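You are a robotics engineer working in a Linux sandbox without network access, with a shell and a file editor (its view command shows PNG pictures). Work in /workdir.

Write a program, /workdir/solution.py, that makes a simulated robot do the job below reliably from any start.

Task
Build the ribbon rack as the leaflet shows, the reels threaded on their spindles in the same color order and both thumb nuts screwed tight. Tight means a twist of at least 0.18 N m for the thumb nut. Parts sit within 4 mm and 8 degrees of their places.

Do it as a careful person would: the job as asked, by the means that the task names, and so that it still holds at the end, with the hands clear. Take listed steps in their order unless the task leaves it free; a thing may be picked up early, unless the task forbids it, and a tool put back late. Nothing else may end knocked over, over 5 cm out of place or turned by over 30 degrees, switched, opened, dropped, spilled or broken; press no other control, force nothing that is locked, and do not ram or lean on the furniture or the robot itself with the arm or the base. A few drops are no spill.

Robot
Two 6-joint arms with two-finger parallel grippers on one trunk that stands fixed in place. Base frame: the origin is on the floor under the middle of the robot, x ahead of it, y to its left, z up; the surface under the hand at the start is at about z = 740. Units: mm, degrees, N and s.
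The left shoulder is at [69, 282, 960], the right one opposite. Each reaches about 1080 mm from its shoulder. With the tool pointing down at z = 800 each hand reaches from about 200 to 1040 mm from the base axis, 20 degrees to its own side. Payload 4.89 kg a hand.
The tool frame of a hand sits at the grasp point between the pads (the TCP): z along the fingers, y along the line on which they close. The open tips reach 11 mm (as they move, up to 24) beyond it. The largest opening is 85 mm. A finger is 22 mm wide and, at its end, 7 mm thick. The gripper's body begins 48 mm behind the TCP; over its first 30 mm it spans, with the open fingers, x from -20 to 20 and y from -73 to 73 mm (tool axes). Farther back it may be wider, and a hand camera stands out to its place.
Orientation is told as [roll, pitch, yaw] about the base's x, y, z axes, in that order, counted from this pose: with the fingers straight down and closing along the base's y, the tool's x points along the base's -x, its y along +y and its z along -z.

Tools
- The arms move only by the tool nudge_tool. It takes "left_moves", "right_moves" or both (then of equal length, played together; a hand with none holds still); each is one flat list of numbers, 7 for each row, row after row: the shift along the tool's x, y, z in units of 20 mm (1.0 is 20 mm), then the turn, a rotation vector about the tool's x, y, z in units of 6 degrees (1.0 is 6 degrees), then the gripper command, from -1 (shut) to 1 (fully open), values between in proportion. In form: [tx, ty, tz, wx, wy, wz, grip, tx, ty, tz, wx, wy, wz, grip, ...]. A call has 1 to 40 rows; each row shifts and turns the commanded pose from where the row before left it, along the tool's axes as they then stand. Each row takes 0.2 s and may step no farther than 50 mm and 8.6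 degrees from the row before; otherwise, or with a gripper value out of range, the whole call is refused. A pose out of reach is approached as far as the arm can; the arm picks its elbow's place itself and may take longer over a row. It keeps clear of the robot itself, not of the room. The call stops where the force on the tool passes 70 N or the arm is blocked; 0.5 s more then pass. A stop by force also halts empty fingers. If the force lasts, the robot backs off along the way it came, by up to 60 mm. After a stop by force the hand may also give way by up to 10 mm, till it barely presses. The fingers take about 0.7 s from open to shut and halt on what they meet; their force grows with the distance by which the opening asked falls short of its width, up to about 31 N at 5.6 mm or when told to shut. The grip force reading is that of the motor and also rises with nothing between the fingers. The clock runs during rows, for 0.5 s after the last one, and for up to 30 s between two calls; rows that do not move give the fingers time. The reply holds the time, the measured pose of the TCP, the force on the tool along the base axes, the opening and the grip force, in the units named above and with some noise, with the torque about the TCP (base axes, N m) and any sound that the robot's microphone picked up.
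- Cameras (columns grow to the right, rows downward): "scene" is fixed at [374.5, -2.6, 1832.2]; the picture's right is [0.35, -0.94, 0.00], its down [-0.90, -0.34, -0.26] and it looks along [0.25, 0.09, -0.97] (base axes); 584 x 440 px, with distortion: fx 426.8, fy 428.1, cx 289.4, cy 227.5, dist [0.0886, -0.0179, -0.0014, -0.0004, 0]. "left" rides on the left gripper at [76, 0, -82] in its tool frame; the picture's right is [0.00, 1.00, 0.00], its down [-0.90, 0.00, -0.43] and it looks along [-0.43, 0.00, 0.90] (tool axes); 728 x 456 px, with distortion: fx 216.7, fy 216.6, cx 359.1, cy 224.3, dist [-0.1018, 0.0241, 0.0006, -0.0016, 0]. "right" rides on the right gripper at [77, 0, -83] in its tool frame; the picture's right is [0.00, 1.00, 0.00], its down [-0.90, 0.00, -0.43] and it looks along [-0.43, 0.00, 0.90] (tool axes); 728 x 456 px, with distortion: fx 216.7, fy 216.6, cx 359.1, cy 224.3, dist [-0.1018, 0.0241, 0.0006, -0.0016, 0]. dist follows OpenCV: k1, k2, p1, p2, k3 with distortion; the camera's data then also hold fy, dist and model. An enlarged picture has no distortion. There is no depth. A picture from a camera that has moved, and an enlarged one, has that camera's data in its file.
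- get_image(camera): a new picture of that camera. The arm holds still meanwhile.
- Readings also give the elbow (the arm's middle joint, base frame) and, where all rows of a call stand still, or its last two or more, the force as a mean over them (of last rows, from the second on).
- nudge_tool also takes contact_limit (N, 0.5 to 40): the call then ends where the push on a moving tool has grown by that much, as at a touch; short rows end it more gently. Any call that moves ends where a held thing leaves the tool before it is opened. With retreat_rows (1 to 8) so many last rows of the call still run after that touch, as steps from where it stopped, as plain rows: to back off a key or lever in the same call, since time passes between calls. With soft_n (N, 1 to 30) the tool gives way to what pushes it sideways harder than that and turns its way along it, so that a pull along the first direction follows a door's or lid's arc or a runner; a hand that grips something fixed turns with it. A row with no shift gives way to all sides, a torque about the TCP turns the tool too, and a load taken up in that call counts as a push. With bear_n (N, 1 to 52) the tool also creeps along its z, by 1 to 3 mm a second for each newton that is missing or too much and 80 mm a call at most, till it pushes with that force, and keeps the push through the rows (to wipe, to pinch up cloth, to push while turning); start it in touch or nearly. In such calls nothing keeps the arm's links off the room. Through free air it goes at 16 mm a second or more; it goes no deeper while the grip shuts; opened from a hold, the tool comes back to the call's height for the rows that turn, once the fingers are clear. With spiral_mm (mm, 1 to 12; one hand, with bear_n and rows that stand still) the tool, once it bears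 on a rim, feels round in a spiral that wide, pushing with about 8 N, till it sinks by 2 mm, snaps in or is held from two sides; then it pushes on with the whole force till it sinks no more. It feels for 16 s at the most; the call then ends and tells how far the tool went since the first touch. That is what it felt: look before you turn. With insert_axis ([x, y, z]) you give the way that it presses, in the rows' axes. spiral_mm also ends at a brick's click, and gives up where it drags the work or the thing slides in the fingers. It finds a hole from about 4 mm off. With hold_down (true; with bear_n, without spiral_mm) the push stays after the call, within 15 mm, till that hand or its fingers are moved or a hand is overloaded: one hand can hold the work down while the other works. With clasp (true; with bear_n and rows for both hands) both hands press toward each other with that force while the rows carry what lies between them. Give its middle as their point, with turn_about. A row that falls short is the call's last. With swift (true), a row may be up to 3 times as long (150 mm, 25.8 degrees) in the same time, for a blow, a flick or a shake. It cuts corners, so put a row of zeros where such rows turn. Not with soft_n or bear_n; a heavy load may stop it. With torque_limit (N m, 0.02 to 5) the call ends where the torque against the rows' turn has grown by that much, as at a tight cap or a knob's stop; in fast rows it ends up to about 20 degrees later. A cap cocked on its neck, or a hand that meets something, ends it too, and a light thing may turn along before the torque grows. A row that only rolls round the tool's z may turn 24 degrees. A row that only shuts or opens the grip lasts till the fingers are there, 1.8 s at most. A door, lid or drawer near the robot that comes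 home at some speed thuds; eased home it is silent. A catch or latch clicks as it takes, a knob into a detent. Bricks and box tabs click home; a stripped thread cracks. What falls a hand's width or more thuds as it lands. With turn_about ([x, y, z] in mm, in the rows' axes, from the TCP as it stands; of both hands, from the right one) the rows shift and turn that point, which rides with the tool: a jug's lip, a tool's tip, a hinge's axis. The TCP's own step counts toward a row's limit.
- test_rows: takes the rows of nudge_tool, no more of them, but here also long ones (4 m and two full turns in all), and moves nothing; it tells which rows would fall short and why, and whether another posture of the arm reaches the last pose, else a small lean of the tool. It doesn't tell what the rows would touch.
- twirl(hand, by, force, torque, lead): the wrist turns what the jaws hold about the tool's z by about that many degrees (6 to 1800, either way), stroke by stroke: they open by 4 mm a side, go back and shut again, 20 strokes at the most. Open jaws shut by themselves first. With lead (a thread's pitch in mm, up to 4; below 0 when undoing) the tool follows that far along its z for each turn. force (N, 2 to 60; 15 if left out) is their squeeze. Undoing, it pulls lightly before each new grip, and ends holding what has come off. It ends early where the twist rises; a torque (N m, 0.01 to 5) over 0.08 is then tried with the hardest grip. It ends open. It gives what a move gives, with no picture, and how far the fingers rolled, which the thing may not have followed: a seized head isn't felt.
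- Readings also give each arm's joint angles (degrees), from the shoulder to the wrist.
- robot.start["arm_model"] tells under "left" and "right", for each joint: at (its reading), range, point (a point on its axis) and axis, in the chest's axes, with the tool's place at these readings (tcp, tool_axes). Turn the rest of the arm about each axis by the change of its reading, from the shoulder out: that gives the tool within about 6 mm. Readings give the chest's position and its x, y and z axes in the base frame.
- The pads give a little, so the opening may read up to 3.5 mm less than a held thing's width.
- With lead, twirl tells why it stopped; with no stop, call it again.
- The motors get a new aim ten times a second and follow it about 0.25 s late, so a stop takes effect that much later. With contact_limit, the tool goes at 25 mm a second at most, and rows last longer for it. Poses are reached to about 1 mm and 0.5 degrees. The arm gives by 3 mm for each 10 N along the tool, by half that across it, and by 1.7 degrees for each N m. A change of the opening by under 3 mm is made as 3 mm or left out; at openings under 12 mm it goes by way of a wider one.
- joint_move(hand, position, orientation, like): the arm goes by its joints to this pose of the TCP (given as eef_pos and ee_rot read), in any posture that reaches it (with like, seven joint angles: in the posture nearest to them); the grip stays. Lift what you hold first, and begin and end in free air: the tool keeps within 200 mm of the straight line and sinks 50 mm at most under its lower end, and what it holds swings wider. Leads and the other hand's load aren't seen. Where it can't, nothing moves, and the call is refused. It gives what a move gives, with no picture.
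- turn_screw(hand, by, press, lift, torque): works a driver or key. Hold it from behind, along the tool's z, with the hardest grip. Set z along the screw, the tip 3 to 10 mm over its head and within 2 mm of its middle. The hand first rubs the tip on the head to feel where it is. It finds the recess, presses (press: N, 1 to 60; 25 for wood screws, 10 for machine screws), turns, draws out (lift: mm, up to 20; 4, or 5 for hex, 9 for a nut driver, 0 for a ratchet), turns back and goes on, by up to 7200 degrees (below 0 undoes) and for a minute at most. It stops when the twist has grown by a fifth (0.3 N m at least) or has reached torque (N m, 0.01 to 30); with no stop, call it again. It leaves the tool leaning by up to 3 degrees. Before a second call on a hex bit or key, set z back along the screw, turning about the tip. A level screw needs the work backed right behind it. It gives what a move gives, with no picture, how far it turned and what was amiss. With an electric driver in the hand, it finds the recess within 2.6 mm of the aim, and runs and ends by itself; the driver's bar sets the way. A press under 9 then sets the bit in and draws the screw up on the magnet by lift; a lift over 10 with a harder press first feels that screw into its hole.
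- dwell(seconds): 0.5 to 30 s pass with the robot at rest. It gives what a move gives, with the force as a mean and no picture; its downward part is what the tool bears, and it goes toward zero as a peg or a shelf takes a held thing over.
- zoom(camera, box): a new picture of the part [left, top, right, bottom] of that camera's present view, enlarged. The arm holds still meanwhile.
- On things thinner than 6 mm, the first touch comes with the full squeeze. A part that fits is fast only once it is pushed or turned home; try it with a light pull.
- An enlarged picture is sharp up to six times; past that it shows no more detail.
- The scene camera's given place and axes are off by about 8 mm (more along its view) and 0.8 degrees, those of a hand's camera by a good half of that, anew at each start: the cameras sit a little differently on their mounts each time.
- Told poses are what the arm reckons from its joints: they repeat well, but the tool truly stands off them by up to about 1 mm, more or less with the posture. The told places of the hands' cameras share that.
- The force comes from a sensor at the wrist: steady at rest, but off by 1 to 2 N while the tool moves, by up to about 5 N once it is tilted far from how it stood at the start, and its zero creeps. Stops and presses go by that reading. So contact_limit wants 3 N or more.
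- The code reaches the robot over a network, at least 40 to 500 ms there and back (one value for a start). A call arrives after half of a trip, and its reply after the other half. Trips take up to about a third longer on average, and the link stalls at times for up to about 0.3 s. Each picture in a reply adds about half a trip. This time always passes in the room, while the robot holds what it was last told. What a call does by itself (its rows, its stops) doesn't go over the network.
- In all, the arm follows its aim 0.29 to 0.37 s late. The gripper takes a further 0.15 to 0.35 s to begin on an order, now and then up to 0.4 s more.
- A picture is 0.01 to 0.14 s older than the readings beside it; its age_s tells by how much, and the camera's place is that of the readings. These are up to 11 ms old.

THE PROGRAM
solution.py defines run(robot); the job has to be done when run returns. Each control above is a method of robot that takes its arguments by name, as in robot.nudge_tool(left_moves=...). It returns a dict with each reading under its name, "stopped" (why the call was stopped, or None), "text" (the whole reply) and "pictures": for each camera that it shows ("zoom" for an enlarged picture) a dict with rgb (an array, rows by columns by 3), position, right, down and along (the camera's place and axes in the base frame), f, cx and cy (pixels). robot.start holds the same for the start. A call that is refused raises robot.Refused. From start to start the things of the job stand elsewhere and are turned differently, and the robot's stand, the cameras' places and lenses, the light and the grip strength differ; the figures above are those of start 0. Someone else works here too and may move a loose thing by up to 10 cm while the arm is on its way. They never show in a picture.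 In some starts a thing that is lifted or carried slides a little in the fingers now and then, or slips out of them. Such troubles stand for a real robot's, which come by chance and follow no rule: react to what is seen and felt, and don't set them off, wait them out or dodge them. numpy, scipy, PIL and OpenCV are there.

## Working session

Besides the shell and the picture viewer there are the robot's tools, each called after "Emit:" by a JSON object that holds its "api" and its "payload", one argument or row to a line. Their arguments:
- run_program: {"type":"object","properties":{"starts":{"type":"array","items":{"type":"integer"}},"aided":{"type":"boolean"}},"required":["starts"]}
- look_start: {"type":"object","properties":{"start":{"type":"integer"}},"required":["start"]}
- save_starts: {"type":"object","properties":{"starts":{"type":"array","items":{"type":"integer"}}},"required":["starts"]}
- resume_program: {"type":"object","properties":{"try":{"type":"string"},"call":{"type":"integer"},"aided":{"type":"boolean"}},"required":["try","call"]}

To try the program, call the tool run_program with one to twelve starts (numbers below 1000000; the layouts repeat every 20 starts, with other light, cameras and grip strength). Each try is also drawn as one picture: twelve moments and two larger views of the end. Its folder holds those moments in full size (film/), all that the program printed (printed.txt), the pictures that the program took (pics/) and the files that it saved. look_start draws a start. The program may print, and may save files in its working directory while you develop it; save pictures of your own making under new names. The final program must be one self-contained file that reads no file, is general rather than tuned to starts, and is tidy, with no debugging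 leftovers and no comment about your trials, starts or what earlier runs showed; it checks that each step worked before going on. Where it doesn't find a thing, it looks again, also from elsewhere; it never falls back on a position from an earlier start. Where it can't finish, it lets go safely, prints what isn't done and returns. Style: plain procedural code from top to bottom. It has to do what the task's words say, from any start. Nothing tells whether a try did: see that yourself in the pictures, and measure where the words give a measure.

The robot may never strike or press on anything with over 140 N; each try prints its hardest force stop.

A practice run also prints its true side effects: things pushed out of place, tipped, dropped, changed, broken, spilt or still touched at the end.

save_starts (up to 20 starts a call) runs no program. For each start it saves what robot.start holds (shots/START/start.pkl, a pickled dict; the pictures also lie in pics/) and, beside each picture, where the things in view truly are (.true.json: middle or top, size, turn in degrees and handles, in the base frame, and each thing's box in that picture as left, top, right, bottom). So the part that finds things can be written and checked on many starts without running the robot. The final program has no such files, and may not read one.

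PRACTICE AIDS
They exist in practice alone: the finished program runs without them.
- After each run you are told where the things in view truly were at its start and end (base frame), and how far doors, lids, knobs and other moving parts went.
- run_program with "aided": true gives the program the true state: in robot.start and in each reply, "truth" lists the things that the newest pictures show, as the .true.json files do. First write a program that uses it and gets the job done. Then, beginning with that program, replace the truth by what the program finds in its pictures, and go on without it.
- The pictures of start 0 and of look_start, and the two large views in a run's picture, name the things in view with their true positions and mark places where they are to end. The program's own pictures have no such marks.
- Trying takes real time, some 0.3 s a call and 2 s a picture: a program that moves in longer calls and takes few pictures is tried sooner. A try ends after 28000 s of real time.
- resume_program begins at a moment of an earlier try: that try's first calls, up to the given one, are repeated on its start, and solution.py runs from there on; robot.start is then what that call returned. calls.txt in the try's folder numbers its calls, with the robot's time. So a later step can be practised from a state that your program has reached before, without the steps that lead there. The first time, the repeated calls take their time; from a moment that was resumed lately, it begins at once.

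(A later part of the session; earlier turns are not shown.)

```bash
cd /workdir; cat src/30_vision.py src/35_search.py
```

```text
# ---------------------------------------------------------------- fitting shapes to pictures

# The brightness from which a picture's colours and edges are lost in glare.
WASHED_OUT = 222


def project(view, points):
    """Pixels of base-frame points."""
    p = apply(inverse(view["pose"]), points)
    xy = p[..., :2] / np.maximum(p[..., 2:], 1.0)
    x, y = np.clip(xy[..., 0], -3, 3), np.clip(xy[..., 1], -3, 3)
    k1, k2, p1, p2 = view["dist"][:4]
    r2 = x * x + y * y
    radial = 1 + k1 * r2 + k2 * r2 * r2
    u = x * radial + 2 * p1 * x * y + p2 * (r2 + 2 * x * x)
    v = y * radial + p1 * (r2 + 2 * y * y) + 2 * p2 * x * y
    return np.stack([view["cx"] + view["f"] * u, view["cy"] + view["fy"] * v], -1)


def in_picture(view, pixels, margin):
    height, width = view["image"].shape[:2]
    return np.all((pixels >= margin) & (pixels < np.array([width, height]) - 1 - margin), axis=-1)


def sample(view, pixels):
    """Colours at an array (rows, columns, 2) of pixels."""
    return cv2.remap(view["image"], pixels.astype(np.float32), None, cv2.INTER_LINEAR,
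                     borderMode=cv2.BORDER_REPLICATE)


def hidden(shape, points, eye, grow):
    """Which of the points the shape, grown by so much, hides from the eye (all in the shape's frame)."""
    ray = eye - points
    ray[np.abs(ray) < 1e-6] = 1e-6
    result = np.zeros(len(points), bool)
    for low, high in shape["boxes"]:
        a, b = (low - grow - points) / ray, (high + grow - points) / ray
        result |= np.maximum(np.minimum(a, b).max(1), 0) < np.minimum(np.maximum(a, b).min(1), 1)
    for axis, centre, radius, half in shape["rods"]:
        across = np.arange(3) != axis
        p, d = (points - centre)[:, across], ray[:, across]
        dd, pd = (d * d).sum(1), (p * d).sum(1)
        root = np.sqrt(np.maximum(pd * pd - dd * ((p * p).sum(1) - (radius + grow) ** 2), 0))
        a, b = [(centre[axis] + s * (half + grow) - points[:, axis]) / ray[:, axis] for s in (-1, 1)]
        enter = np.max([(-pd - root) / dd, np.minimum(a, b), np.zeros(len(p))], axis=0)
        leave = np.min([(-pd + root) / dd, np.maximum(a, b), np.ones(len(p))], axis=0)
        result |= enter < leave
    return result


def outline(shape, eye, spacing):
    """Points and directions along the edges that the shape shows to the eye, in the shape's frame."""
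    lines = list(shape["lines"])
    for a, b, radius in shape["wires"]:
        along = unit(b - a)
        toward = eye - a - along * (along @ (eye - a))
        cosine = radius / max(np.linalg.norm(toward), 1.05 * radius)
        for side in (-1, 1):
            flank = radius * (cosine * unit(toward) + side * np.sqrt(1 - cosine ** 2) * np.cross(along, unit(toward)))
            lines.append((a + flank, b + flank))
    points, directions = [], []
    for a, b in lines:
        count = max(2, int(3 * np.linalg.norm(b - a) ** 0.6 / spacing))
        points.append(a + np.outer((np.arange(count) + 1) / (count + 1), b - a))
        directions.append(np.tile(unit(b - a), (count, 1)))
    for axis, centre, radius in shape["rings"]:
        angle = np.linspace(0, 2 * np.pi, max(16, int(2 * np.pi * radius / spacing)), endpoint=False)
        u, v = np.eye(3)[(axis + 1) % 3], np.eye(3)[(axis + 2) % 3]
        points.append(centre + radius * (np.outer(np.cos(angle), u) + np.outer(np.sin(angle), v)))
        directions.append(np.outer(-np.sin(angle), u) + np.outer(np.cos(angle), v))
    points, directions = np.vstack(points), np.vstack(directions)
    seen = ~hidden(shape, points, eye, -0.15)
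    return points[seen], directions[seen]


def behind(view, points, blockers, grow):
    """Which base-frame points the camera's own gripper or the blockers (shape, pose) hide."""
    result = np.zeros(len(points), bool)
    for shape, pose in list(blockers) + view["blockers"]:
        back = inverse(pose)
        result |= hidden(shape, apply(back, points), apply(back, view["pose"][:3, 3]), grow)
    return result


def find_edges(view, shape, pose, reach, blockers=()):
    """For points on the shape's outline, the strongest picture edges within reach (mm) across it."""
    eye = apply(inverse(pose), view["pose"][:3, 3])
    points, directions = outline(shape, eye, shape["spacing"])
    pixels = project(view, apply(pose, points))
    tangent = project(view, apply(pose, points + 0.1 * directions)) - pixels
    scale = view["f"] / np.maximum(apply(inverse(view["pose"]) @ pose, points)[:, 2], 1.0)
    usable = in_picture(view, pixels, 3) & (np.linalg.norm(tangent, axis=1) > 0.025 * scale) & (scale < 40)
    usable &= ~behind(view, apply(pose, points), blockers, 0.8)
    if not usable.any():
        return None
    points, pixels, tangent, scale = points[usable], pixels[usable], unit(tangent[usable]), scale[usable]
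    normal = tangent[:, ::-1] * [1, -1]
    span = np.ceil(reach * np.median(scale)) + 2
    steps = np.arange(-span, span + 0.1, 0.5)
    across = pixels[:, None] + steps[:, None] * normal[:, None]
    profile = sum(sample(view, across + k * tangent[:, None]) for k in (-1.2, 0, 1.2)) / 3
    slope = np.linalg.norm(profile[:, 2:] - profile[:, :-2], axis=2)
    slope /= 0.4 + profile[:, 1:-1].max(2) / 160
    before, middle, after = slope[:, :-2], slope[:, 1:-1], slope[:, 2:]
    peak = np.where((middle > before) & (middle >= after) & (middle > 3.5), middle, 0)
    offset = steps[2:-2] + 0.25 * (after - before) / np.maximum(2 * middle - before - after, 1e-6)
    best = np.argsort(-peak, axis=1)[:, :4]
    peak, offset = np.take_along_axis(peak, best, 1), np.take_along_axis(offset, best, 1)
    offset[peak <= 0.2 * peak[:, :1]] = 1e4
    return {"points": points, "pixels": pixels, "normal": normal, "offset": offset, "scale": scale,
            "washed out": profile[:, np.abs(steps) <= 1].min(axis=(1, 2)) > WASHED_OUT}


def edge_errors(edges, view, pose):
    """How far (mm) each outline point lies from each of its picture edges."""
    moved = ((project(view, apply(pose, edges["points"])) - edges["pixels"]) * edges["normal"]).sum(1)
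    return (moved[:, None] - edges["offset"]) / edges["scale"][:, None]


def nearest(errors):
    return np.take_along_axis(errors, np.abs(errors).argmin(1)[:, None], 1)[:, 0]


def solve(arrange, spread, reach, blockers=()):
    """Finds the numbers q for which shapes fit their views best; arrange(q) lists (view, shape, pose).

    spread tells how far from zero each number is expected. Returns q and, for each entry of the list,
    which of its outline points lie on picture edges; several views may disagree a little."""
    q = np.zeros(len(spread))
    finest = 0.75 if len({id(view) for view, _, _ in arrange(q)}) > 1 else 0.5
    for stage in (reach, max(reach / 2, 2 * finest), 2 * finest):
        scene = arrange(q)
        found = [find_edges(view, shape, pose, stage,
                            [*blockers, *(other[1:] for other in scene if other[0] is view and other[2] is not pose)])
                 for view, shape, pose in scene]
        if sum(len(edges["points"]) for edges in found if edges) < 20:
            return q, [np.zeros(1)] * len(scene)

        def errors_at(numbers):
            return np.vstack([edge_errors(edges, view, pose)
                              for edges, (view, _, pose) in zip(found, arrange(numbers)) if edges])

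        errors = errors_at(q)
        slopes = np.stack([(errors_at(q + step) - errors)[:, 0] / 0.01 for step in 0.01 * np.eye(len(q))], 1)
        step = np.zeros(len(q))
        if stage == reach:
            step = best_jump(errors, slopes, np.array(spread), reach)
        for width in np.geomspace(max(stage / 2, finest), max(stage / 5, finest), 6):
            error = nearest(errors + (slopes @ step)[:, None])
            weight = np.maximum(1 - (error / width) ** 2, 0) ** 2 / width ** 2
            prior = 1 / np.square(spread)
            step -= np.linalg.solve(slopes.T @ (weight[:, None] * slopes) + np.diag(prior),
                                    slopes.T @ (weight * error) + prior * (q + step))
        q = q + step
    return q, [agreement(edges, view, pose, finest) if edges else np.zeros(0)
               for edges, (view, _, pose) in zip(found, arrange(q))]


def agreement(edges, view, pose, tolerance):
    """For each outline point, 1 if it lies on a picture edge, else 0; part of 1 where glare hides any edge."""
    on_edge = np.abs(nearest(edge_errors(edges, view, pose))) < np.maximum(tolerance, 0.8 / edges["scale"])
    return np.maximum(on_edge, 0.7 * edges["washed out"])


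def best_jump(errors, slopes, spread, reach):
    """A coarse search for the step that brings the most outline points onto picture edges."""
    random = np.random.default_rng(0)
    pick = random.permutation(len(errors))[:200]
    errors, slopes = errors[pick], slopes[pick]
    size = np.minimum(spread, 0.5 * reach / np.maximum(np.abs(slopes).max(0), 1e-6))
    best = np.zeros((1, len(spread)))
    for narrow in (1.0, 0.5, 0.25):
        trials = np.vstack([best, np.repeat(best, 400 // len(best), 0)])
        trials[len(best):] += narrow * size * random.normal(size=trials[len(best):].shape)
        miss = np.abs(errors + (trials @ slopes.T)[:, :, None]).min(2)
        score = np.exp(-(miss / (0.25 * reach * narrow)) ** 2).mean(1) - 0.003 * ((trials / spread) ** 2).sum(1)
        best = trials[np.argsort(-score)[:8]]
    return best[0]


def fit(views, shape, pose, spread, reach=4.0, blockers=()):
    """Refines a pose; spread: how unsure its shifts (mm) and turns (degrees) are, along the shape's axes.

    Returns the pose and the share of the outline that fits."""
    free = np.flatnonzero(spread * shape["free"])

    def moved(q):
        six = np.zeros(6)
        six[free] = q
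        return pose @ frame(six[:3], six[3:])

    q, hits = solve(lambda q: [(view, shape, moved(q)) for view in views], np.array(spread, float)[free],
                    reach, blockers)
    return moved(q), np.concatenate(hits).mean()


# ---------------------------------------------------------------- searching a picture for a shape

# The size of a cell in a picture that is laid flat.
GRID = 1.25


def tint(view, colour):
    """How much redder than green, and greener than blue, a colour is than the mat."""
    return -np.diff(np.log(colour + 5) - world["mat colour"][view["hand"]], axis=-1)


def plan_view(view, height, centre, size, brass):
    """The picture laid flat at this height; returns its edges (weaker off brass, if asked) and its corner's place."""
    count = 4 * int(size / GRID / 2)
    corner = np.array([centre[0] - count * GRID / 2, centre[1] - count * GRID / 2, height])
    rows, columns = np.mgrid[:count, :count]
    points = corner + GRID * np.stack([columns, rows, 0 * rows], -1)
    pixels = project(view, points)
    coarse = points[::4, ::4].reshape(-1, 3)
    clear = ~behind(view, coarse, (), 3.0) & (apply(inverse(view["pose"]), coarse)[:, 2] > 20)
    clear = np.kron(clear.reshape(count // 4, -1), np.ones((4, 4))) * in_picture(view, pixels, 2)
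    colours = sample(view, pixels)
    if brass:
        clear *= np.clip(5 * cv2.dilate(tint(view, colours)[..., 1], np.ones((5, 5))) - 1.6, 0.55, 1)
    flat = np.log(colours + 25)
    slope = cv2.Sobel(flat, -1, 1, 0, scale=1 / 8) + 1j * cv2.Sobel(flat, -1, 0, 1, scale=1 / 8)
    doubled = (slope ** 2).sum(2)
    edges = doubled / (np.abs(doubled) + 0.035 ** 2) * clear
    return [part.astype(np.float32) for part in (edges.real, edges.imag)], corner


def search(view, shape, stance, height, centre, size, yaws, band=1.5):
    """The best places (score, pose) for the shape as the stance turns it, by its edges within a band at this height."""
    edges, corner = plan_view(view, height, centre, size, shape is SHAPES["hoop"])
    eye = view["pose"][:3, 3] - (*centre[:2], height) if band > 2 else np.array([0.01, 0.02, 3000])
    scores = []
    for yaw in yaws:
        pose = spin(z=yaw) @ stance
        points, directions = outline(shape, apply(inverse(pose), eye), 1.0)
        points, ahead = apply(pose, points), apply(pose, points + directions)
        near = np.abs(points[:, 2]) < band
        points, ahead = ((eye + (p - eye) * eye[2] / (eye[2] - p[:, 2:])) @ [1, 1j, 0]
                         for p in (points[near], ahead[near]))
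        level = np.abs(ahead - points) > 0.5
        cells, directions = np.rint(points[level] / GRID), (ahead - points)[level]
        half = int(np.abs(cells).max()) + 1
        stencil = np.zeros((2 * half + 1, 2 * half + 1), complex)
        np.add.at(stencil, (cells.imag.astype(int) + half, cells.real.astype(int) + half),
                  -(directions / np.abs(directions)) ** 2 / len(cells))
        scores.append(sum(cv2.filter2D(field, -1, part.astype(np.float32), borderType=cv2.BORDER_CONSTANT)
                          for field, part in zip(edges, (stencil.real, stencil.imag))))
    best, which = np.max(scores, 0), np.argmax(scores, 0)
    rows, columns = np.nonzero((best == cv2.dilate(best, np.ones((17, 17)))) & (best > 0.25))
    order = np.argsort(-best[rows, columns])[:80]
    return [(best[r, c], frame(corner + GRID * np.array([c, r, 0]), (0, 0, yaws[which[r, c]])) @ stance)
            for r, c in zip(rows[order], columns[order])]


def colour_at(view, pose, points):
    """The median colour at these points of a thing, or None if they are out of sight."""
    points = apply(pose, points)
    pixels = project(view, points)
    seen = in_picture(view, pixels, 1) & ~behind(view, points, (), 1.0)
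    return np.median(sample(view, pixels[seen][None])[0], 0) if seen.any() else None


def circle(radius, z=0.0):
    angle = np.linspace(0, 2 * np.pi, 36, endpoint=False)
    return np.stack([radius * np.cos(angle), radius * np.sin(angle), z + 0 * angle], 1)
```

```bash
cd /workdir; cat src/40_motion.py
```

```text
# ---------------------------------------------------------------- the robot

HANDS = ("left", "right")
OTHER = {"left": "right", "right": "left"}
SIGN = {"left": 1, "right": -1}
world = {}


class Setback(Exception):
    """A step went wrong and can be tried again; the weight tells how much patience that costs."""

    def __init__(self, message, weight=1):
        super().__init__(message)
        self.weight = weight


def command(name, **arguments):
    """Calls one of the robot's controls and keeps its readings."""
    try:
        reply = getattr(world["robot"], name)(**arguments)
    except world["robot"].Refused as refusal:
        raise Setback(f"{name} was refused: {refusal}")
    if "left_eef_pos" in reply:
        world["reading"] = reply
    return reply


def read_pose(hand):
    pose = frame(world["reading"][hand + "_eef_pos"])
    pose[:3, :3] = Rotation.from_euler("xyz", world["reading"][hand + "_ee_rot"], degrees=True).as_matrix()
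    return pose @ spin(y=180)


def read_gap(hand):
    return world["reading"][hand + "_finger_gap"]


def arm_state(hand, pose):
    """For a tool pose: the arm's heading, its forearm's end from the shoulder, the tool's lean and its roll."""
    wrist = apply(pose, (0, 0, -242)) - world["shoulder"][hand]
    heading = np.arctan2(wrist[1], wrist[0]) + SIGN[hand] * np.arcsin(min(1, 134 / np.hypot(*wrist[:2])))
    normal = np.array([-np.sin(heading), np.cos(heading), 0])
    forearm = wrist - 100 * unit(np.cross(pose[:3, 2], normal))
    lean = turned_onto((0, 0, -1), pose[:3, 2])
    roll = (yaw_of(inverse(lean) @ pose @ spin(y=180)) - np.degrees(heading) + 180) % 360 - 180
    return np.degrees(heading), forearm - normal * (forearm @ normal), turn_of(lean), roll


def stretch(hand, pose):
    return np.linalg.norm(arm_state(hand, pose)[1])


def wrist_roll(hand, pose):
    return abs(arm_state(hand, pose)[3])


def reachable(hand, *poses):
    """Whether the arm gets to all these poses, with its wrist bent and its forearm clear of the wall on the right."""
    for pose in poses:
        heading, forearm, _, roll = arm_state(hand, pose)
        if not (230 < np.linalg.norm(forearm) < 808 and abs(roll) < 160 and abs((spin(z=-heading) @ pose)[1, 2]) < 0.94
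                and world["shoulder"][hand][1] + forearm[1] > world["fence"]):
            return False
    return True


def between(hand, start, end, step, turn, ease):
    """Poses along a straight line; the wrist rolls the way round that its joint allows."""
    (heading0, _, lean0, roll0), (heading1, _, lean1, roll1) = arm_state(hand, start), arm_state(hand, end)

    def pose_at(k):
        yaw = (1 - k) * (heading0 + roll0) + k * (heading1 + roll1)
        return frame((1 - k) * start[:3, 3] + k * end[:3, 3], (1 - k) * lean0 + k * lean1) @ hand_pose((0, 0, 0), yaw)

    swing = max(np.linalg.norm(turn_of(inverse(pose_at(k)) @ pose_at(k + 0.02))) for k in (0, 0.5, 0.98)) / 0.02
    ramp = 2 if ease else 0
    count = int(np.ceil(max(distance(start, end) / step, swing / turn, 1) - 1e-6)) + ramp
    speeds = np.minimum(np.minimum(np.arange(count), np.arange(count)[::-1]) + 1, ramp + 1)
    return [pose_at(k) for k in np.cumsum(speeds) / speeds.sum()]


def lose(hand):
    """Notes that the hand's part has fallen, and where to look for it first."""
    part, world["held"][hand] = world["held"][hand], None
    below = (read_pose(hand) @ part["grip"])[:2, 3] - part["pose"][:2, 3]
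    world["things"].append(dict(part, pose=shift(*below) @ part["pose"], views=[], score=1.0))
    world["fallen"] = [middle_of(world["things"][-1])]
    raise Setback(f"the {part['kind']} slipped out of the {hand} hand")


def lag(hand):
    """How far the hand is from its commanded pose, with a degree counted as 3 mm."""
    error = inverse(world["aim"][hand]) @ read_pose(hand)
    return max(np.linalg.norm(error[:3, 3]), 3 * np.linalg.norm(turn_of(error)))


def rows_for(hand, poses):
    """The rows that lead from the hand's commanded pose through these poses."""
    steps = [inverse(before) @ after for before, after in zip([world["aim"][hand], *poses], poses)]
    grip = world["opening"][hand] / 42.5 - 1
    return {hand + "_moves": [float(x) for step in steps for x in (*step[:3, 3] / 20, *turn_of(step) / 6, grip)]}


def path(hand, waypoints, step, turn, ease):
    """Poses along straight lines from the hand's commanded pose through the waypoints."""
    return [pose for start, end in zip([world["aim"][hand], *waypoints], waypoints)
            for pose in between(hand, start, end, step, turn, ease)]


def can_follow(hand, *waypoints):
    """Whether the robot reckons that the hand could go through these poses."""
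    rows = rows_for(hand, path(hand, waypoints, 150, 20, ease=False))
    return "fall short" not in command("test_rows", **rows)["text"]


def play(hand, poses, **options):
    """Sends the hand through these poses, one a row. Returns why it was stopped, or None."""
    for first in range(0, len(poses), 40):
        batch = poses[first:first + 40]
        reply = command("nudge_tool", **rows_for(hand, batch), **options)
        stopped, world["aim"][hand] = reply["stopped"], batch[-1]
        if "out of reach" in reply["text"] and lag(hand) > 5:
            stopped = "it is out of reach"
        if stopped or "bear_n" in options:
            # A touch or a push changes the commanded position, but not the commanded attitude.
            world["aim"][hand] = frame((read_pose(hand) - batch[-1])[:3, 3]) @ batch[-1]
            if not options or lag(hand) > 5:
                world["aim"][hand] = read_pose(hand)
        for holder, part in world["held"].items():
            if part and read_gap(holder) < max(part["gap"] - 5, part["gap"] / 3):
                lose(holder)
        if stopped:
            return stopped
    return None


def move(hand, *waypoints, step=40.0, turn=8.2, slack=5.0):
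    """Moves through free air by way of these poses; the rows' drift is made up where it exceeds the slack."""
    stopped = play(hand, path(hand, waypoints, step, turn, ease=True) + [waypoints[-1]])
    if not stopped and lag(hand) > slack:
        force = np.linalg.norm(command("dwell", seconds=1.0)[hand + "_ft_force"])
        short = lag(hand)
        if short > slack and force > 8:
            stopped = "it presses on something"
        elif short > slack:
            world["aim"][hand] = read_pose(hand)
            stopped = "it fell short" if short > 15 else play(hand, path(hand, waypoints[-1:], 10, 4, ease=True))
    if stopped:
        raise Setback(f"the {hand} hand did not get there: {stopped}")


def at_height(hand, pose, z):
    """The pose raised to this height, and drawn toward the shoulder as far as the arm's reach asks."""
    inward = unit((world["shoulder"][hand] - pose[:3, 3]) * [1, 1, 0])
    raised = [frame(k * inward + (0, 0, z - pose[2, 3])) @ pose for k in range(0, 100, 5)]
    return next((pose for pose in raised if stretch(hand, pose) < 810), raised[0])


def route(hand, goal, height):
    """Waypoints that lead up to this height at least, across, and down to the goal."""
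    return [at_height(hand, pose, height) for pose in (world["aim"][hand], goal) if pose[2, 3] < height - 1] + [goal]


def travel(hand, goal, height, step=40.0):
    move(hand, *route(hand, goal, height), step=step, slack=2.5)


def feel(hand, goal, limit, step=4.0):
    """Moves straight to the goal, but stops at a touch. Returns how far it still is from the goal."""
    stopped = play(hand, path(hand, [goal], step, 2, ease=False), contact_limit=limit)
    return max(distance(read_pose(hand), goal), 0.01) if stopped else 0.0


def set_opening(hand, opening):
    world["opening"][hand] = float(np.clip(opening, 0, 85))
    play(hand, [world["aim"][hand]])


# ---------------------------------------------------------------- the hands' cameras

def take_picture(hand, box=None):
    """A view from the hand's camera, enlarged to the box if there is one."""
    if box is None:
        picture = command("get_image", camera=hand)["pictures"][hand]
    else:
        picture = command("zoom", camera=hand, box=[int(x) for x in box])["pictures"]["zoom"]
    return make_view(hand, picture)


def make_view(hand, picture):
    """A picture with its camera's calibrated pose, and the tool's pose as the camera's place tells it."""
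    told = frame(picture["position"])
    told[:3, :3] = Rotation.from_matrix(np.stack([picture[k] for k in ("right", "down", "along")], 1)).as_matrix()
    mounts = world["mounts"][hand]
    mounts.append(inverse(read_pose(hand)) @ told)
    world["mount"][hand] = frame(np.median([m[:3, 3] for m in mounts], 0), np.median([turn_of(m) for m in mounts], 0))
    tool = told @ inverse(world["mount"][hand])
    return {"image": cv2.GaussianBlur(picture["rgb"].astype(np.float32), (0, 0), 0.7),
            "pose": told @ world["correction"][hand], "tool": tool, "hand": hand,
            "f": picture["f"], "fy": picture.get("fy", picture["f"]), "cx": picture["cx"], "cy": picture["cy"],
            "dist": picture.get("dist", np.zeros(5)), "blockers": [(gripper_shape(read_gap(hand)), tool)]}


def close_up(hand, points, margin):
    """An enlarged view that shows these base-frame points and a margin (mm) around them."""
    lens = dict(world["lens"][hand], pose=read_pose(hand) @ world["mount"][hand] @ world["correction"][hand])
    height, width = lens["image"].shape[:2]
    around = (np.reshape(points, (-1, 1, 3)) + margin * np.vstack([np.eye(3), -np.eye(3)])).reshape(-1, 3)
    pixels = np.clip(project(lens, around), 0, (width, height))
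    half = np.array([width, height]) * np.clip((np.ptp(pixels, axis=0) / (width, height)).max(), 1 / 6, 0.8) / 2
    middle = np.clip((pixels.min(0) + pixels.max(0)) / 2, half, (width, height) - half)
    return take_picture(hand, [*(middle - half), *(middle + half)])


def looking_at(point, away, yaw=0.0, pitch=0.0, slant=10.0):
    """The tool pose from which the camera sees the point from that far, at a slant from the tool's direction."""
    turned = hand_pose((0, 0, 0), yaw, pitch)
    sight = np.array([-np.sin(np.radians(slant)), 0, np.cos(np.radians(slant))])
    return frame(point) @ turned @ inverse(frame(world["mount"]["left"][:3, 3] + away * sight))


def begin(robot):
    world.clear()
    start = robot.start
    world.update(robot=robot, reading=start, mount={}, fence=-np.inf, mounts={hand: [] for hand in HANDS},
                 correction={hand: np.eye(4) for hand in HANDS})
    world["aim"] = {hand: read_pose(hand) for hand in HANDS}
    world["opening"] = {hand: 85.0 for hand in HANDS}
    world["shoulder"] = {hand: np.add(start["chest position"], start["arm_model"][hand]["point"][0]) for hand in HANDS}
    world["lens"] = {hand: make_view(hand, start["pictures"][hand]) for hand in HANDS}
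```

```bash
cd /workdir; cat src/50_survey.py
```

```text
# ---------------------------------------------------------------- finding the things

def leanings(hand, point):
    """Ever larger turns about the point, that bring a hand over it toward its shoulder or off the wall."""
    outward = unit((point - world["shoulder"][hand]) * [1, 1, 0])
    return [about(point, lean * np.cross(way, (0, 0, 1))) for lean in range(0, 56, 4)
            for way in (outward, (0, -1, 0), unit(outward - (0, 1, 0)))]


def viewpoint(hand, point, away, yaw=0.0, pitch=0.0, slant=10.0, tilt=(0, 0, 0)):
    """A pose over all the things to look at the point from; it leans as far as the arm's reach asks."""
    for leaning in leanings(hand, point):
        for more in range(0, 200, 10):
            pose = leaning @ about(point, tilt) @ looking_at(point, away + more, yaw, pitch, slant)
            if pose[2, 3] > world["mat"] + 130:
                if reachable(hand, pose):
                    return pose
                break
    raise Setback(f"the {hand} hand cannot look at {np.round(point)}")


def park(hand):
    """Takes the hand out of the other one's way."""
    goal = hand_pose((430, SIGN[hand] * 390, world["mat"] + 240))
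    if distance(world["aim"][hand], goal) > 5:
        travel(hand, goal, world["mat"] + 170)


def spot_base():
    """The rough pose of the base, from the first pictures or else from new ones."""
    views = list(world["lens"].values())
    for place in (None, (650, 100), (650, -150), (500, 0), (800, 0), (650, 350), (650, -400)):
        if place:
            hand = "left" if place[1] >= 0 else "right"
            park(OTHER[hand])
            travel(hand, viewpoint(hand, (*place, world["mat"]), 400), world["mat"] + 240)
            views = [take_picture(hand)]
        yaws = np.arange(-180, 180, 2) if place else np.arange(-20, 21, 2)
        found = [hit for view in views for hit in search(
            view, SHAPES["base"], np.eye(4), world["mat"] + 22, view["tool"][:2, 3] + (80, 0), 400, yaws)]
        score, pose = max(found, key=lambda hit: hit[0], default=(0, None))
        if score > (0.5 if place else 0.58):
            return pose
    raise Setback("the base is nowhere to be seen")


def calibrate(hand, base):
    """Finds how the hand's camera truly sits, from views of the base. Returns the base's pose."""
    shape = SHAPES["base"]
    corners = [a for a, b in shape["lines"][:4]]
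    world["correction"][hand] = np.eye(4)
    views, seen = [], []
    for away, yaw, pitch in ((330, 0, 8), (230, 0, -22), (240, -80, 20), (225, 0, 12), (240, 80, 20), (235, 80, -15)):
        travel(hand, viewpoint(hand, base[:3, 3], away, SIGN[hand] * yaw, pitch), base[2, 3] + 120)
        view = close_up(hand, apply(base, corners), 20)
        hits = search(view, shape, np.eye(4), base[2, 3], base[:2, 3], 180, yaw_of(base) + np.arange(-4, 5))
        if hits:
            pose, share = fit([view], shape, hits[0][1], (4, 4, 8, 0.5, 0.5, 1), 8)
            pose, share = fit([view], shape, pose, (2, 2, 2, 0.5, 0.5, 0.5), 3)
            if share > 0.7:
                views.append(view)
                seen.append(pose)
    if len(views) < 5:
        raise Setback(f"the {hand} camera did not see the base well")

    def arrange(q):
        pose = base @ frame(q[6:9], (0, 0, q[9]))
        return [(view, shape, view["pose"] @ inverse(view["pose"] @ frame(q[:3], q[3:6])) @ pose) for view in views]

    def misfit(q):
        return np.ravel([apply(entry[2], corners) - apply(fitted, corners) for entry, fitted in zip(arrange(q), seen)])

    rough = least_squares(misfit, np.zeros(10)).x
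    fine, hits = solve(lambda q: arrange(rough + q), [2, 2, 3, 0.4, 0.4, 0.4, 2, 2, 2, 0.5], 3)
    if np.concatenate(hits).mean() < 0.8:
        raise Setback(f"the views of the {hand} camera do not agree")
    q = rough + fine
    world["correction"][hand] = frame(q[:3], q[3:6])
    return base @ frame(q[6:9], (0, 0, q[9]))


def gap_to(shape, pose, points):
    """The distance from the nearest of the points to the shape's solids (below zero inside)."""
    points = apply(inverse(pose), points)
    beyond = [np.maximum(low - points, points - high) for low, high in shape["boxes"]]
    for axis, centre, radius, half in shape["rods"]:
        offset = points - centre
        beyond.append(np.stack([np.linalg.norm(np.delete(offset, axis, 1), axis=1) - radius,
                                np.abs(offset[:, axis]) - half], 1))
    return min((np.linalg.norm(np.maximum(b, 0), axis=1) + np.minimum(b.max(1), 0)).min() for b in beyond)


def core_points(shape):
    """A few points well inside the shape's solids."""
    points = [low + k * (high - low) for low, high in shape["boxes"] for k in (0.3, 0.5, 0.7)]
    for axis, centre, radius, half in shape["rods"]:
        size = np.where(np.arange(3) == axis, half, radius)
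        points += [centre + 0.6 * size * way for way in np.vstack([np.eye(3), -np.eye(3)])]
    return np.array(points)


def hull_points(shape):
    """The corners of boxes round the shape's solids."""
    boxes = list(shape["boxes"])
    for axis, centre, radius, half in shape["rods"] + [(*ring, 0) for ring in shape["rings"]]:
        size = np.where(np.arange(3) == axis, half, radius)
        boxes.append((centre - size, centre + size))
    return np.array([np.where(corner, low, high) for low, high in boxes for corner in np.ndindex(2, 2, 2)])


def rack_parts():
    """Shapes and poses of the base and of what is built onto it."""
    return [piece for kind, place, reels in [("base", np.eye(4), {}), *world["built"].values()]
            for piece in pieces(kind, world["base"] @ place, reels)]


def pieces(kind, pose, reels):
    """Shapes and poses of a part and of the reels (colour: the x of its middle) that hang on it."""
    return [(SHAPES[kind], pose)] + [(SHAPES["reel"], shift(z=-1.5) @ pose @ shift(x + 11) @ spin(y=90))
                                     for x in reels.values()]


def held_parts(*hands):
    """Shapes and poses of what these hands hold."""
    return [piece for hand, part in world["held"].items() if part and hand in hands
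            for piece in pieces(part["kind"], read_pose(hand) @ part["grip"], part["reels"])]


def threaded():
    """The colours of the reels that hang on a spindle, in the rack or in a hand."""
    loads = [reels for _, _, reels in world["built"].values()]
    loads += [part["reels"] for part in world["held"].values() if part]
    return [colour for reels in loads for colour in reels]


def over_base(point):
    return gap_to(SHAPES["base"], world["base"], [(*point[:2], world["base"][2, 3])]) < 15


def outside_rack(kind, pose):
    """Whether such a part could be at this pose without being one that is built in, or inside one."""
    points = apply(pose, core_points(SHAPES[kind]))
    return all(gap_to(shape, place, points) > -2 and (shape is not SHAPES[kind] or distance(place, pose) > 15)
               for shape, place in rack_parts())


def in_holder(thing):
    """Whether a thing stands in the holder that it came in."""
    pose = thing["pose"]
    return (thing["kind"] in HOLDERS and pose[2, 2] > 0.9 and pose[2, 3] > world["mat"] + 13
            and distance(pose, world["base"]) > 130)


def ribbon_misfit(views, pose):
    """How far a reel's ring is from each ribbon colour, by the light it takes from the reel's least glaring white."""
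    seen = [(colour_at(view, pose, circle(10.5)), colour_at(view, pose, circle(20))) for view in views]
    seen = [pair for pair in seen if pair[0] is not None and pair[1] is not None]
    if not seen:
        return None
    white, ring = min(seen, key=lambda pair: max(pair[0].max(), 235))
    taken = 1 - (ring + 1) / (white + 1)
    return {name: np.hypot(np.linalg.norm(unit(taken) - unit(1 - np.array(colour))),
                           0.4 * (np.linalg.norm(taken) - np.linalg.norm(1 - np.array(colour))))
            for name, colour in RIBBONS.items()}


def looks_like(kind, view, pose):
    """Whether the colours at this pose suit such a part, or are too washed out to tell."""
    along = np.linspace(-1, 1, 9)[:, None] * [1, 0, 0]
    body = core_points(SHAPES[kind])
    probes = {"reel": (circle(10.5), circle(20)), "hoop": (35 * along,) * 2,
              "nut": (circle(8.5, -4.7), circle(0.8, -14 * (pose[2, 2] < 0))),
              "spindle": (np.vstack([30 * along + (50, 0, 0), 30 * along - (50, 0, 0)]), 10 * along)}
    first, second = (colour_at(view, pose, points) for points in probes.get(kind, (body, body)))
    if first is None or second is None:
        return False
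    if second.min() > WASHED_OUT or kind not in ("reel", "nut") and second.max() > 248:
        return True
    red, yellow = tint(view, first)
    if kind == "reel" and pose[2, 2] < 0.5:
        before, ribbon, after = (colour_at(view, shift(z=26) @ pose, 5 * along + (x, 0, -11)) for x in (-42, 0, 42))
        return all(beside is not None and np.abs(np.log((beside + 8) / (ribbon + 8))).max() > 0.25
                   for beside in (before, after)) if ribbon is not None else False
    if kind == "reel":
        return (first / (second + 1)).max() > 1.06
    if kind == "nut":
        return red + yellow > 0.7 or (abs(pose[2, 2]) > 0.5 and first.sum() > 1.1 * second.sum())
    if kind == "spindle":
        return first[1] > 1.15 * second[1] and tint(view, second).sum() > 0.25
    if kind == "keeper":
        return red > 0.1 and red > 0.7 * yellow
    return red + yellow > (0.3 if kind == "hoop" else 0.15)


def shows_face(view, pose):
    """Whether the view shows a reel's face at this pose: a white ring all round inside a coloured one."""
    facing = unit(apply(inverse(pose), view["pose"][:3, 3]) + (0, 0, 11))[2]
    white, ring = (sample(view, project(view, apply(pose, circle(radius, -22 * (facing < 0))))[None])[0].min(1)
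                   for radius in (10.5, 20))
    return abs(facing) > 0.25 and np.percentile(white, 25) > 1.08 * np.percentile(ring, 75)


def over_mat(view, points):
    """The share of these points under which the view shows the mat's colour."""
    colours = sample(view, project(view, points * [1, 1, 0] + [0, 0, world["mat"]])[None])[0]
    return np.mean(tint(view, colours).sum(1) < 0.25)


def in_own_axes(attitude, spread):
    """Turns a spread along some axes into one along the axes of a thing that has this attitude among them."""
    return np.sqrt(np.square(np.reshape(spread, (2, 3))) @ attitude[:3, :3] ** 2).ravel()


def settle(views, shape, pose, blockers):
    """Fits a shape that rests on the mat, on the table beside it or on something else, level or leaning.

    Returns the share of its outline that fits, less a doubt about odd ways to rest, its pose and that pose's spread."""
    hull = apply(pose, hull_points(shape)) - pose[:3, 3]
    on_mat = over_mat(views[0], pose[:3, 3] + hull + 9 * unit(hull * [1, 1, 0])) > 0.8
    sight, stereo = unit(pose[:3, 3] - views[0]["pose"][:3, 3]), len(views) > 1
    level, leaning, steep = (in_own_axes(spin(z=-yaw_of(pose)) @ pose, spread) for spread in (LEVEL, LEANING, STEEP))
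    trials = [(0, level, 0)] + [(8, level, 0.02), (4, leaning, 0.07)] * (stereo or not on_mat)
    trials += [(-3, leaning, 0.1), (-12, leaning, 0.1)] + [(sink, steep, 0.1) for sink in (-10, 8)] * stereo
    if 0.1 < abs(pose[2, 2]) < 0.9:
        trials = [(sink, leaning, 0.07) for sink in (0, 5, -5)]
    best = (0, None, None)
    for sink, spread, doubt in trials:
        if best[0] < (0.88 if sink > 0 or stereo else 0.7) - doubt:
            fitted = frame(sight * sink / -sight[2]) @ pose
            if spread is steep:
                for reach in (14, 8):
                    fitted, _ = fit(views, shape, fitted, steep, reach, blockers)
                spread = leaning
            fitted, share = fit(views, shape, fitted, spread, 4, blockers)
            best = max(best, (share - doubt, fitted, spread), key=lambda trial: trial[0])
    for _ in range(2 * (stereo and best[0] > 0.5 and (best[2] is leaning or best[0] < 0.8))):
        fitted, share = fit(views, shape, best[1], 2 * leaning, 4, blockers)
        best = max(best, (share - 0.07, fitted, leaning), key=lambda trial: trial[0])
    return best


def out_of_sight(view, shape, pose):
    """The share of a shape's outline that lies behind the rack or outside the view."""
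    points = apply(pose, outline(shape, apply(inverse(pose), view["pose"][:3, 3]), 3.0)[0])
    return np.mean(behind(view, points, rack_parts(), 0.8) | ~in_picture(view, project(view, points), 3))


def candidates(view, kind, stance, floor, centre, size):
    """The likeliest places (score, pose) of such a part in this stance on a floor, within the square."""
    attitude, height, band, yaws = stance
    shape = SHAPES[kind]
    count = 1 if band < 2 else int(np.ceil(size / 60))
    steps = (2 * np.arange(count) + 1 - count) * size / count
    hits = [hit for x in steps for y in steps for hit in search(
        view, shape, attitude, floor + height, centre[:2] + (x, y), size / count + 30 * (count > 1), yaws, band)]
    hits = [(score, pose) for score, pose in sorted(hits, key=lambda hit: -hit[0])
            if score > 0.4 and looks_like(kind, view, pose) and outside_rack(kind, pose)
            and (floor == world["mat"] or over_base(apply(pose, core_points(shape).mean(0))))]
    return [hit for hit in hits if hit[0] > 0.5 * hits[0][0]][:10 if kind == "reel" and band < 2 else 4]


def detect(views, kind, centre, size, as_delivered=False):
    """The things of this kind that the views show within the square around the centre, the surest first."""
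    view, base, found = views[0], world["base"][:3, 3], []
    areas = [(world["mat"], centre, size)]
    if not as_delivered and np.abs(centre[:2] - base[:2]).max() < size + 80:
        floors = (base[2], base[2] + RACK_HEIGHT) if world["built"] else (base[2],)
        areas += [(floor, centre, size) if size < 130 else (floor, base, 130) for floor in floors]
    for stance in STANCES[kind][:1 if as_delivered else None]:
        for score, pose in (hit for area in areas for hit in candidates(view, kind, stance, *area)):
            share, pose, spread = settle(views, SHAPES[kind], pose, rack_parts())
            if share < 0.35 or not outside_rack(kind, pose):
                continue
            faced = kind == "reel" and any(shows_face(each, pose) for each in views)
            share += 0.12 * faced - 0.6 * max(out_of_sight(view, SHAPES[kind], pose) - 0.2, 0)
            if share > 0.47 and (faced or kind != "reel" or pose[2, 2] > 0.6):
                slant = np.hypot(*unit(pose[:3, 3] - view["pose"][:3, 3])[:2])
                found.append({"kind": kind, "pose": pose, "spread": spread, "share": share, "reels": {},
                              "score": (score + 3 * share) / 4 - 0.1 * slant, "views": views[:2 * len(views) - 2],
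                              "misfit": ribbon_misfit(views, pose) if kind == "reel" and pose[2, 2] > 0.6 else None})
    return sorted(found, key=lambda thing: -thing["score"])


def overlap(thing, other):
    return any(gap_to(SHAPES[a["kind"]], a["pose"], apply(b["pose"], core_points(SHAPES[b["kind"]]))) < 2
               for a, b in ((thing, other), (other, thing)))


def remember(found):
    """Adds things to those that lie about; one gives way to a surer one of its kind, or a much surer other one."""
    kept = []
    for thing in sorted(world["things"] + found, key=lambda thing: -thing["score"]):
        rivals = [other for other in kept if other["kind"] == thing["kind"] or other["score"] > thing["score"] + 0.12]
        if thing["score"] > 0.5 and not any(overlap(thing, other) for other in rivals):
            kept.append(thing)
    world["things"] = kept


def survey(hand, spot, kinds, as_delivered=False):
    """Looks down on this spot (from the base's middle) for things of these kinds."""
    point = world["base"][:3, 3] + (*spot, -22)
    make_room(hand, point)
    travel(hand, viewpoint(hand, point, 320, 0, 10), world["mat"] + 150)
    view = take_picture(hand)
    remember([thing for kind in kinds for thing in detect([view], kind, point + (-30, 0, 0), 250, as_delivered)])


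def make_room(hand, point):
    """Sends the other hand aside if it is near the point."""
    other = OTHER[hand]
    pose = world["aim"][other]
    short = 290 - SIGN[other] * (pose[1, 3] - point[1])
    if short > 0 and not world["held"][other]:
        park(other)
        pose = world["aim"][other]
        short = 290 - SIGN[other] * (pose[1, 3] - point[1])
    aside = [shift(y=SIGN[other] * way) @ pose for way in np.arange(short, 0, -20)]
    aside = [pose for pose in aside if reachable(other, pose)]
    if aside:
        move(other, aside[0], step=30)


def on_rim(thing):
    return thing["kind"] in ("reel", "nut") and abs(thing["pose"][2, 2]) < 0.71


def middle_of(thing):
    return apply(thing["pose"], hull_points(SHAPES[thing["kind"]]).mean(0))


def tries_at(thing):
    """How often a look at this thing's place has come to nothing since the last part was gripped."""
    return sum(np.linalg.norm(place - middle_of(thing)) < 20 for place in world["tried"])


def likeliest(kind, colour, least=0.0):
    """The known thing that most likely is the part asked for, or None; one that has fallen goes before its twin."""
    things = [thing for thing in world["things"] if thing["kind"] == kind and tries_at(thing) < 3]
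    if colour:
        lying = [thing for thing in things if thing["misfit"]]
        wanted = [name for name in RIBBONS if name not in threaded()]
        costs = np.array([[thing["misfit"][name] - thing["score"] for name in wanted] for thing in lying])
        pairs = zip(*linear_sum_assignment(costs.reshape(len(lying), len(wanted))))
        things = [lying[i] for i, j in pairs if wanted[j] == colour] or [t for t in things if not t["misfit"]]

    def promise(thing):
        fallen = any(np.linalg.norm(place - middle_of(thing)) < 130 for place in world["fallen"])
        return thing["score"] - 0.1 * on_rim(thing) - 0.08 * tries_at(thing) + 0.3 * (fallen and not in_holder(thing))

    return max((thing for thing in things if promise(thing) > least), key=promise, default=None)


def forget(thing):
    world["things"] = [other for other in world["things"] if other is not thing]


def examine(hand, thing):
    """A close look at a thing, from above and from across it, and from elsewhere on another try.

    Returns the thing as it is, or None if it is not there."""
    kind, along, tries = thing["kind"], thing["pose"][:3, 0], tries_at(thing)
    hull = apply(thing["pose"], hull_points(SHAPES[kind]))
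    point, size = hull.mean(0), np.ptp(hull, axis=0).max()
    heading = arm_state(hand, hand_pose(point))[0] + 40 * SIGN[hand] * (tries == 2)
    inward = np.sign(np.cross(along, (0, 0, 1)) @ (np.array([0, 0.5 * world["shoulder"][hand][1], 0]) - point))
    forget(thing)
    world["tried"].append(point)
    make_room(hand, point)
    views = []
    for tilt in ((28, -20, 36)[tries] * inward * along, (0, 0, 0)):
        travel(hand, viewpoint(hand, point, 140 + 0.5 * size, heading, 8, 5, tilt), world["mat"] + 135)
        views.insert(0, close_up(hand, hull, 18 + 8 * tries))
    found = []
    for order in (views, views[::-1]):
        if not found or found[0]["share"] < 0.95:
            found += [other for other in detect(order, kind, point, 25 + 0.5 * size)
                      if other["share"] > 0.72 - 0.03 * tries and np.linalg.norm((middle_of(other) - point)[:2]) < 22]
            found = sorted(found, key=lambda other: -other["share"])[:1]
    if not found or on_rim(found[0]) and abs(found[0]["pose"][:3, 0] @ along) < 0.7:
        remember(found or detect([take_picture(hand)], kind, point, 150))
        return None
    if not on_rim(found[0]):
        world["tried"].pop()
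    world["things"] = [other for other in world["things"] if not overlap(other, found[0])] + found
    return found[0]


def room_at(points, spared):
    """The distance from these points to the nearest thing but the spared one."""
    parts = [(SHAPES[thing["kind"]], thing["pose"]) for thing in world["things"]
             if thing is not spared and thing["score"] > 0.65] + world["holders"] + rack_parts()
    low = points[points[:, 2] < max(world["mat"] + 115, points[0, 2] + 1)]
    return min([gap_to(*part, low) for part in parts if np.linalg.norm(part[1][:3, 3] - low[0]) < 250], default=99)


def locate(kind, colour, choose_hand):
    """Finds a part that lies ready to be gripped, and looks at it closely. Returns the hand that looked and it.

    It tries the places that it knows, then surveys the table spot by spot, and at last tries the doubtful places."""
    left_free = not world["held"]["left"]
    surveys = [(spot, 0.62, 3) for spot in SEARCH_SPOTS if left_free or spot[1] <= 200]
    for spot, least, looks in [(None, 0.5, 6), *surveys, (None, 0.35, 10)]:
        if spot:
            survey("left" if left_free and spot[1] > -60 else "right", spot, [kind])
        for _ in range(looks):
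            known = likeliest(kind, colour, least)
            if not known:
                break
            hand = choose_hand(middle_of(known))
            thing = examine(hand, known)
            if thing and on_rim(thing):
                lay_flat(hand, thing)
            elif thing and (not colour or thing is likeliest(kind, colour)):
                return hand, thing
    world["tried"] = []
    raise Setback(f"no {colour + ' ' if colour else ''}{kind} was found", weight=4)


def find_base(hand, yaw=0.0):
    """Measures the base anew, from above, with whatever the hand holds."""
    shape = SHAPES["base"]
    corners = [a for a, b in shape["lines"][:4]]
    for attempt in range(3):
        base = world["base"]
        point = apply(base, (-10, 0, 0))
        make_room(hand, point)
        pose = viewpoint(hand, point, 265, yaw_of(base) + yaw, 0, 2 if world["held"][hand] else 10)
        travel(hand, pose, world["mat"] + 185, step=30)
        view = close_up(hand, apply(base, corners), 12)
        blockers = rack_parts()[1:] + held_parts(hand)
        base, share = fit([view], shape, base, (2, 2, 0.7, 0, 0, 0.7), 5, blockers)
        if share > 0.72:
            world["base"] = base
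            return view
        hits = search(take_picture(hand), shape, np.eye(4), base[2, 3], base[:2, 3], 290,
                      yaw_of(base) + np.arange(-60, 61, 2))
        if hits:
            world["base"] = hits[0][1]
    raise Setback("the base cannot be made out")
```

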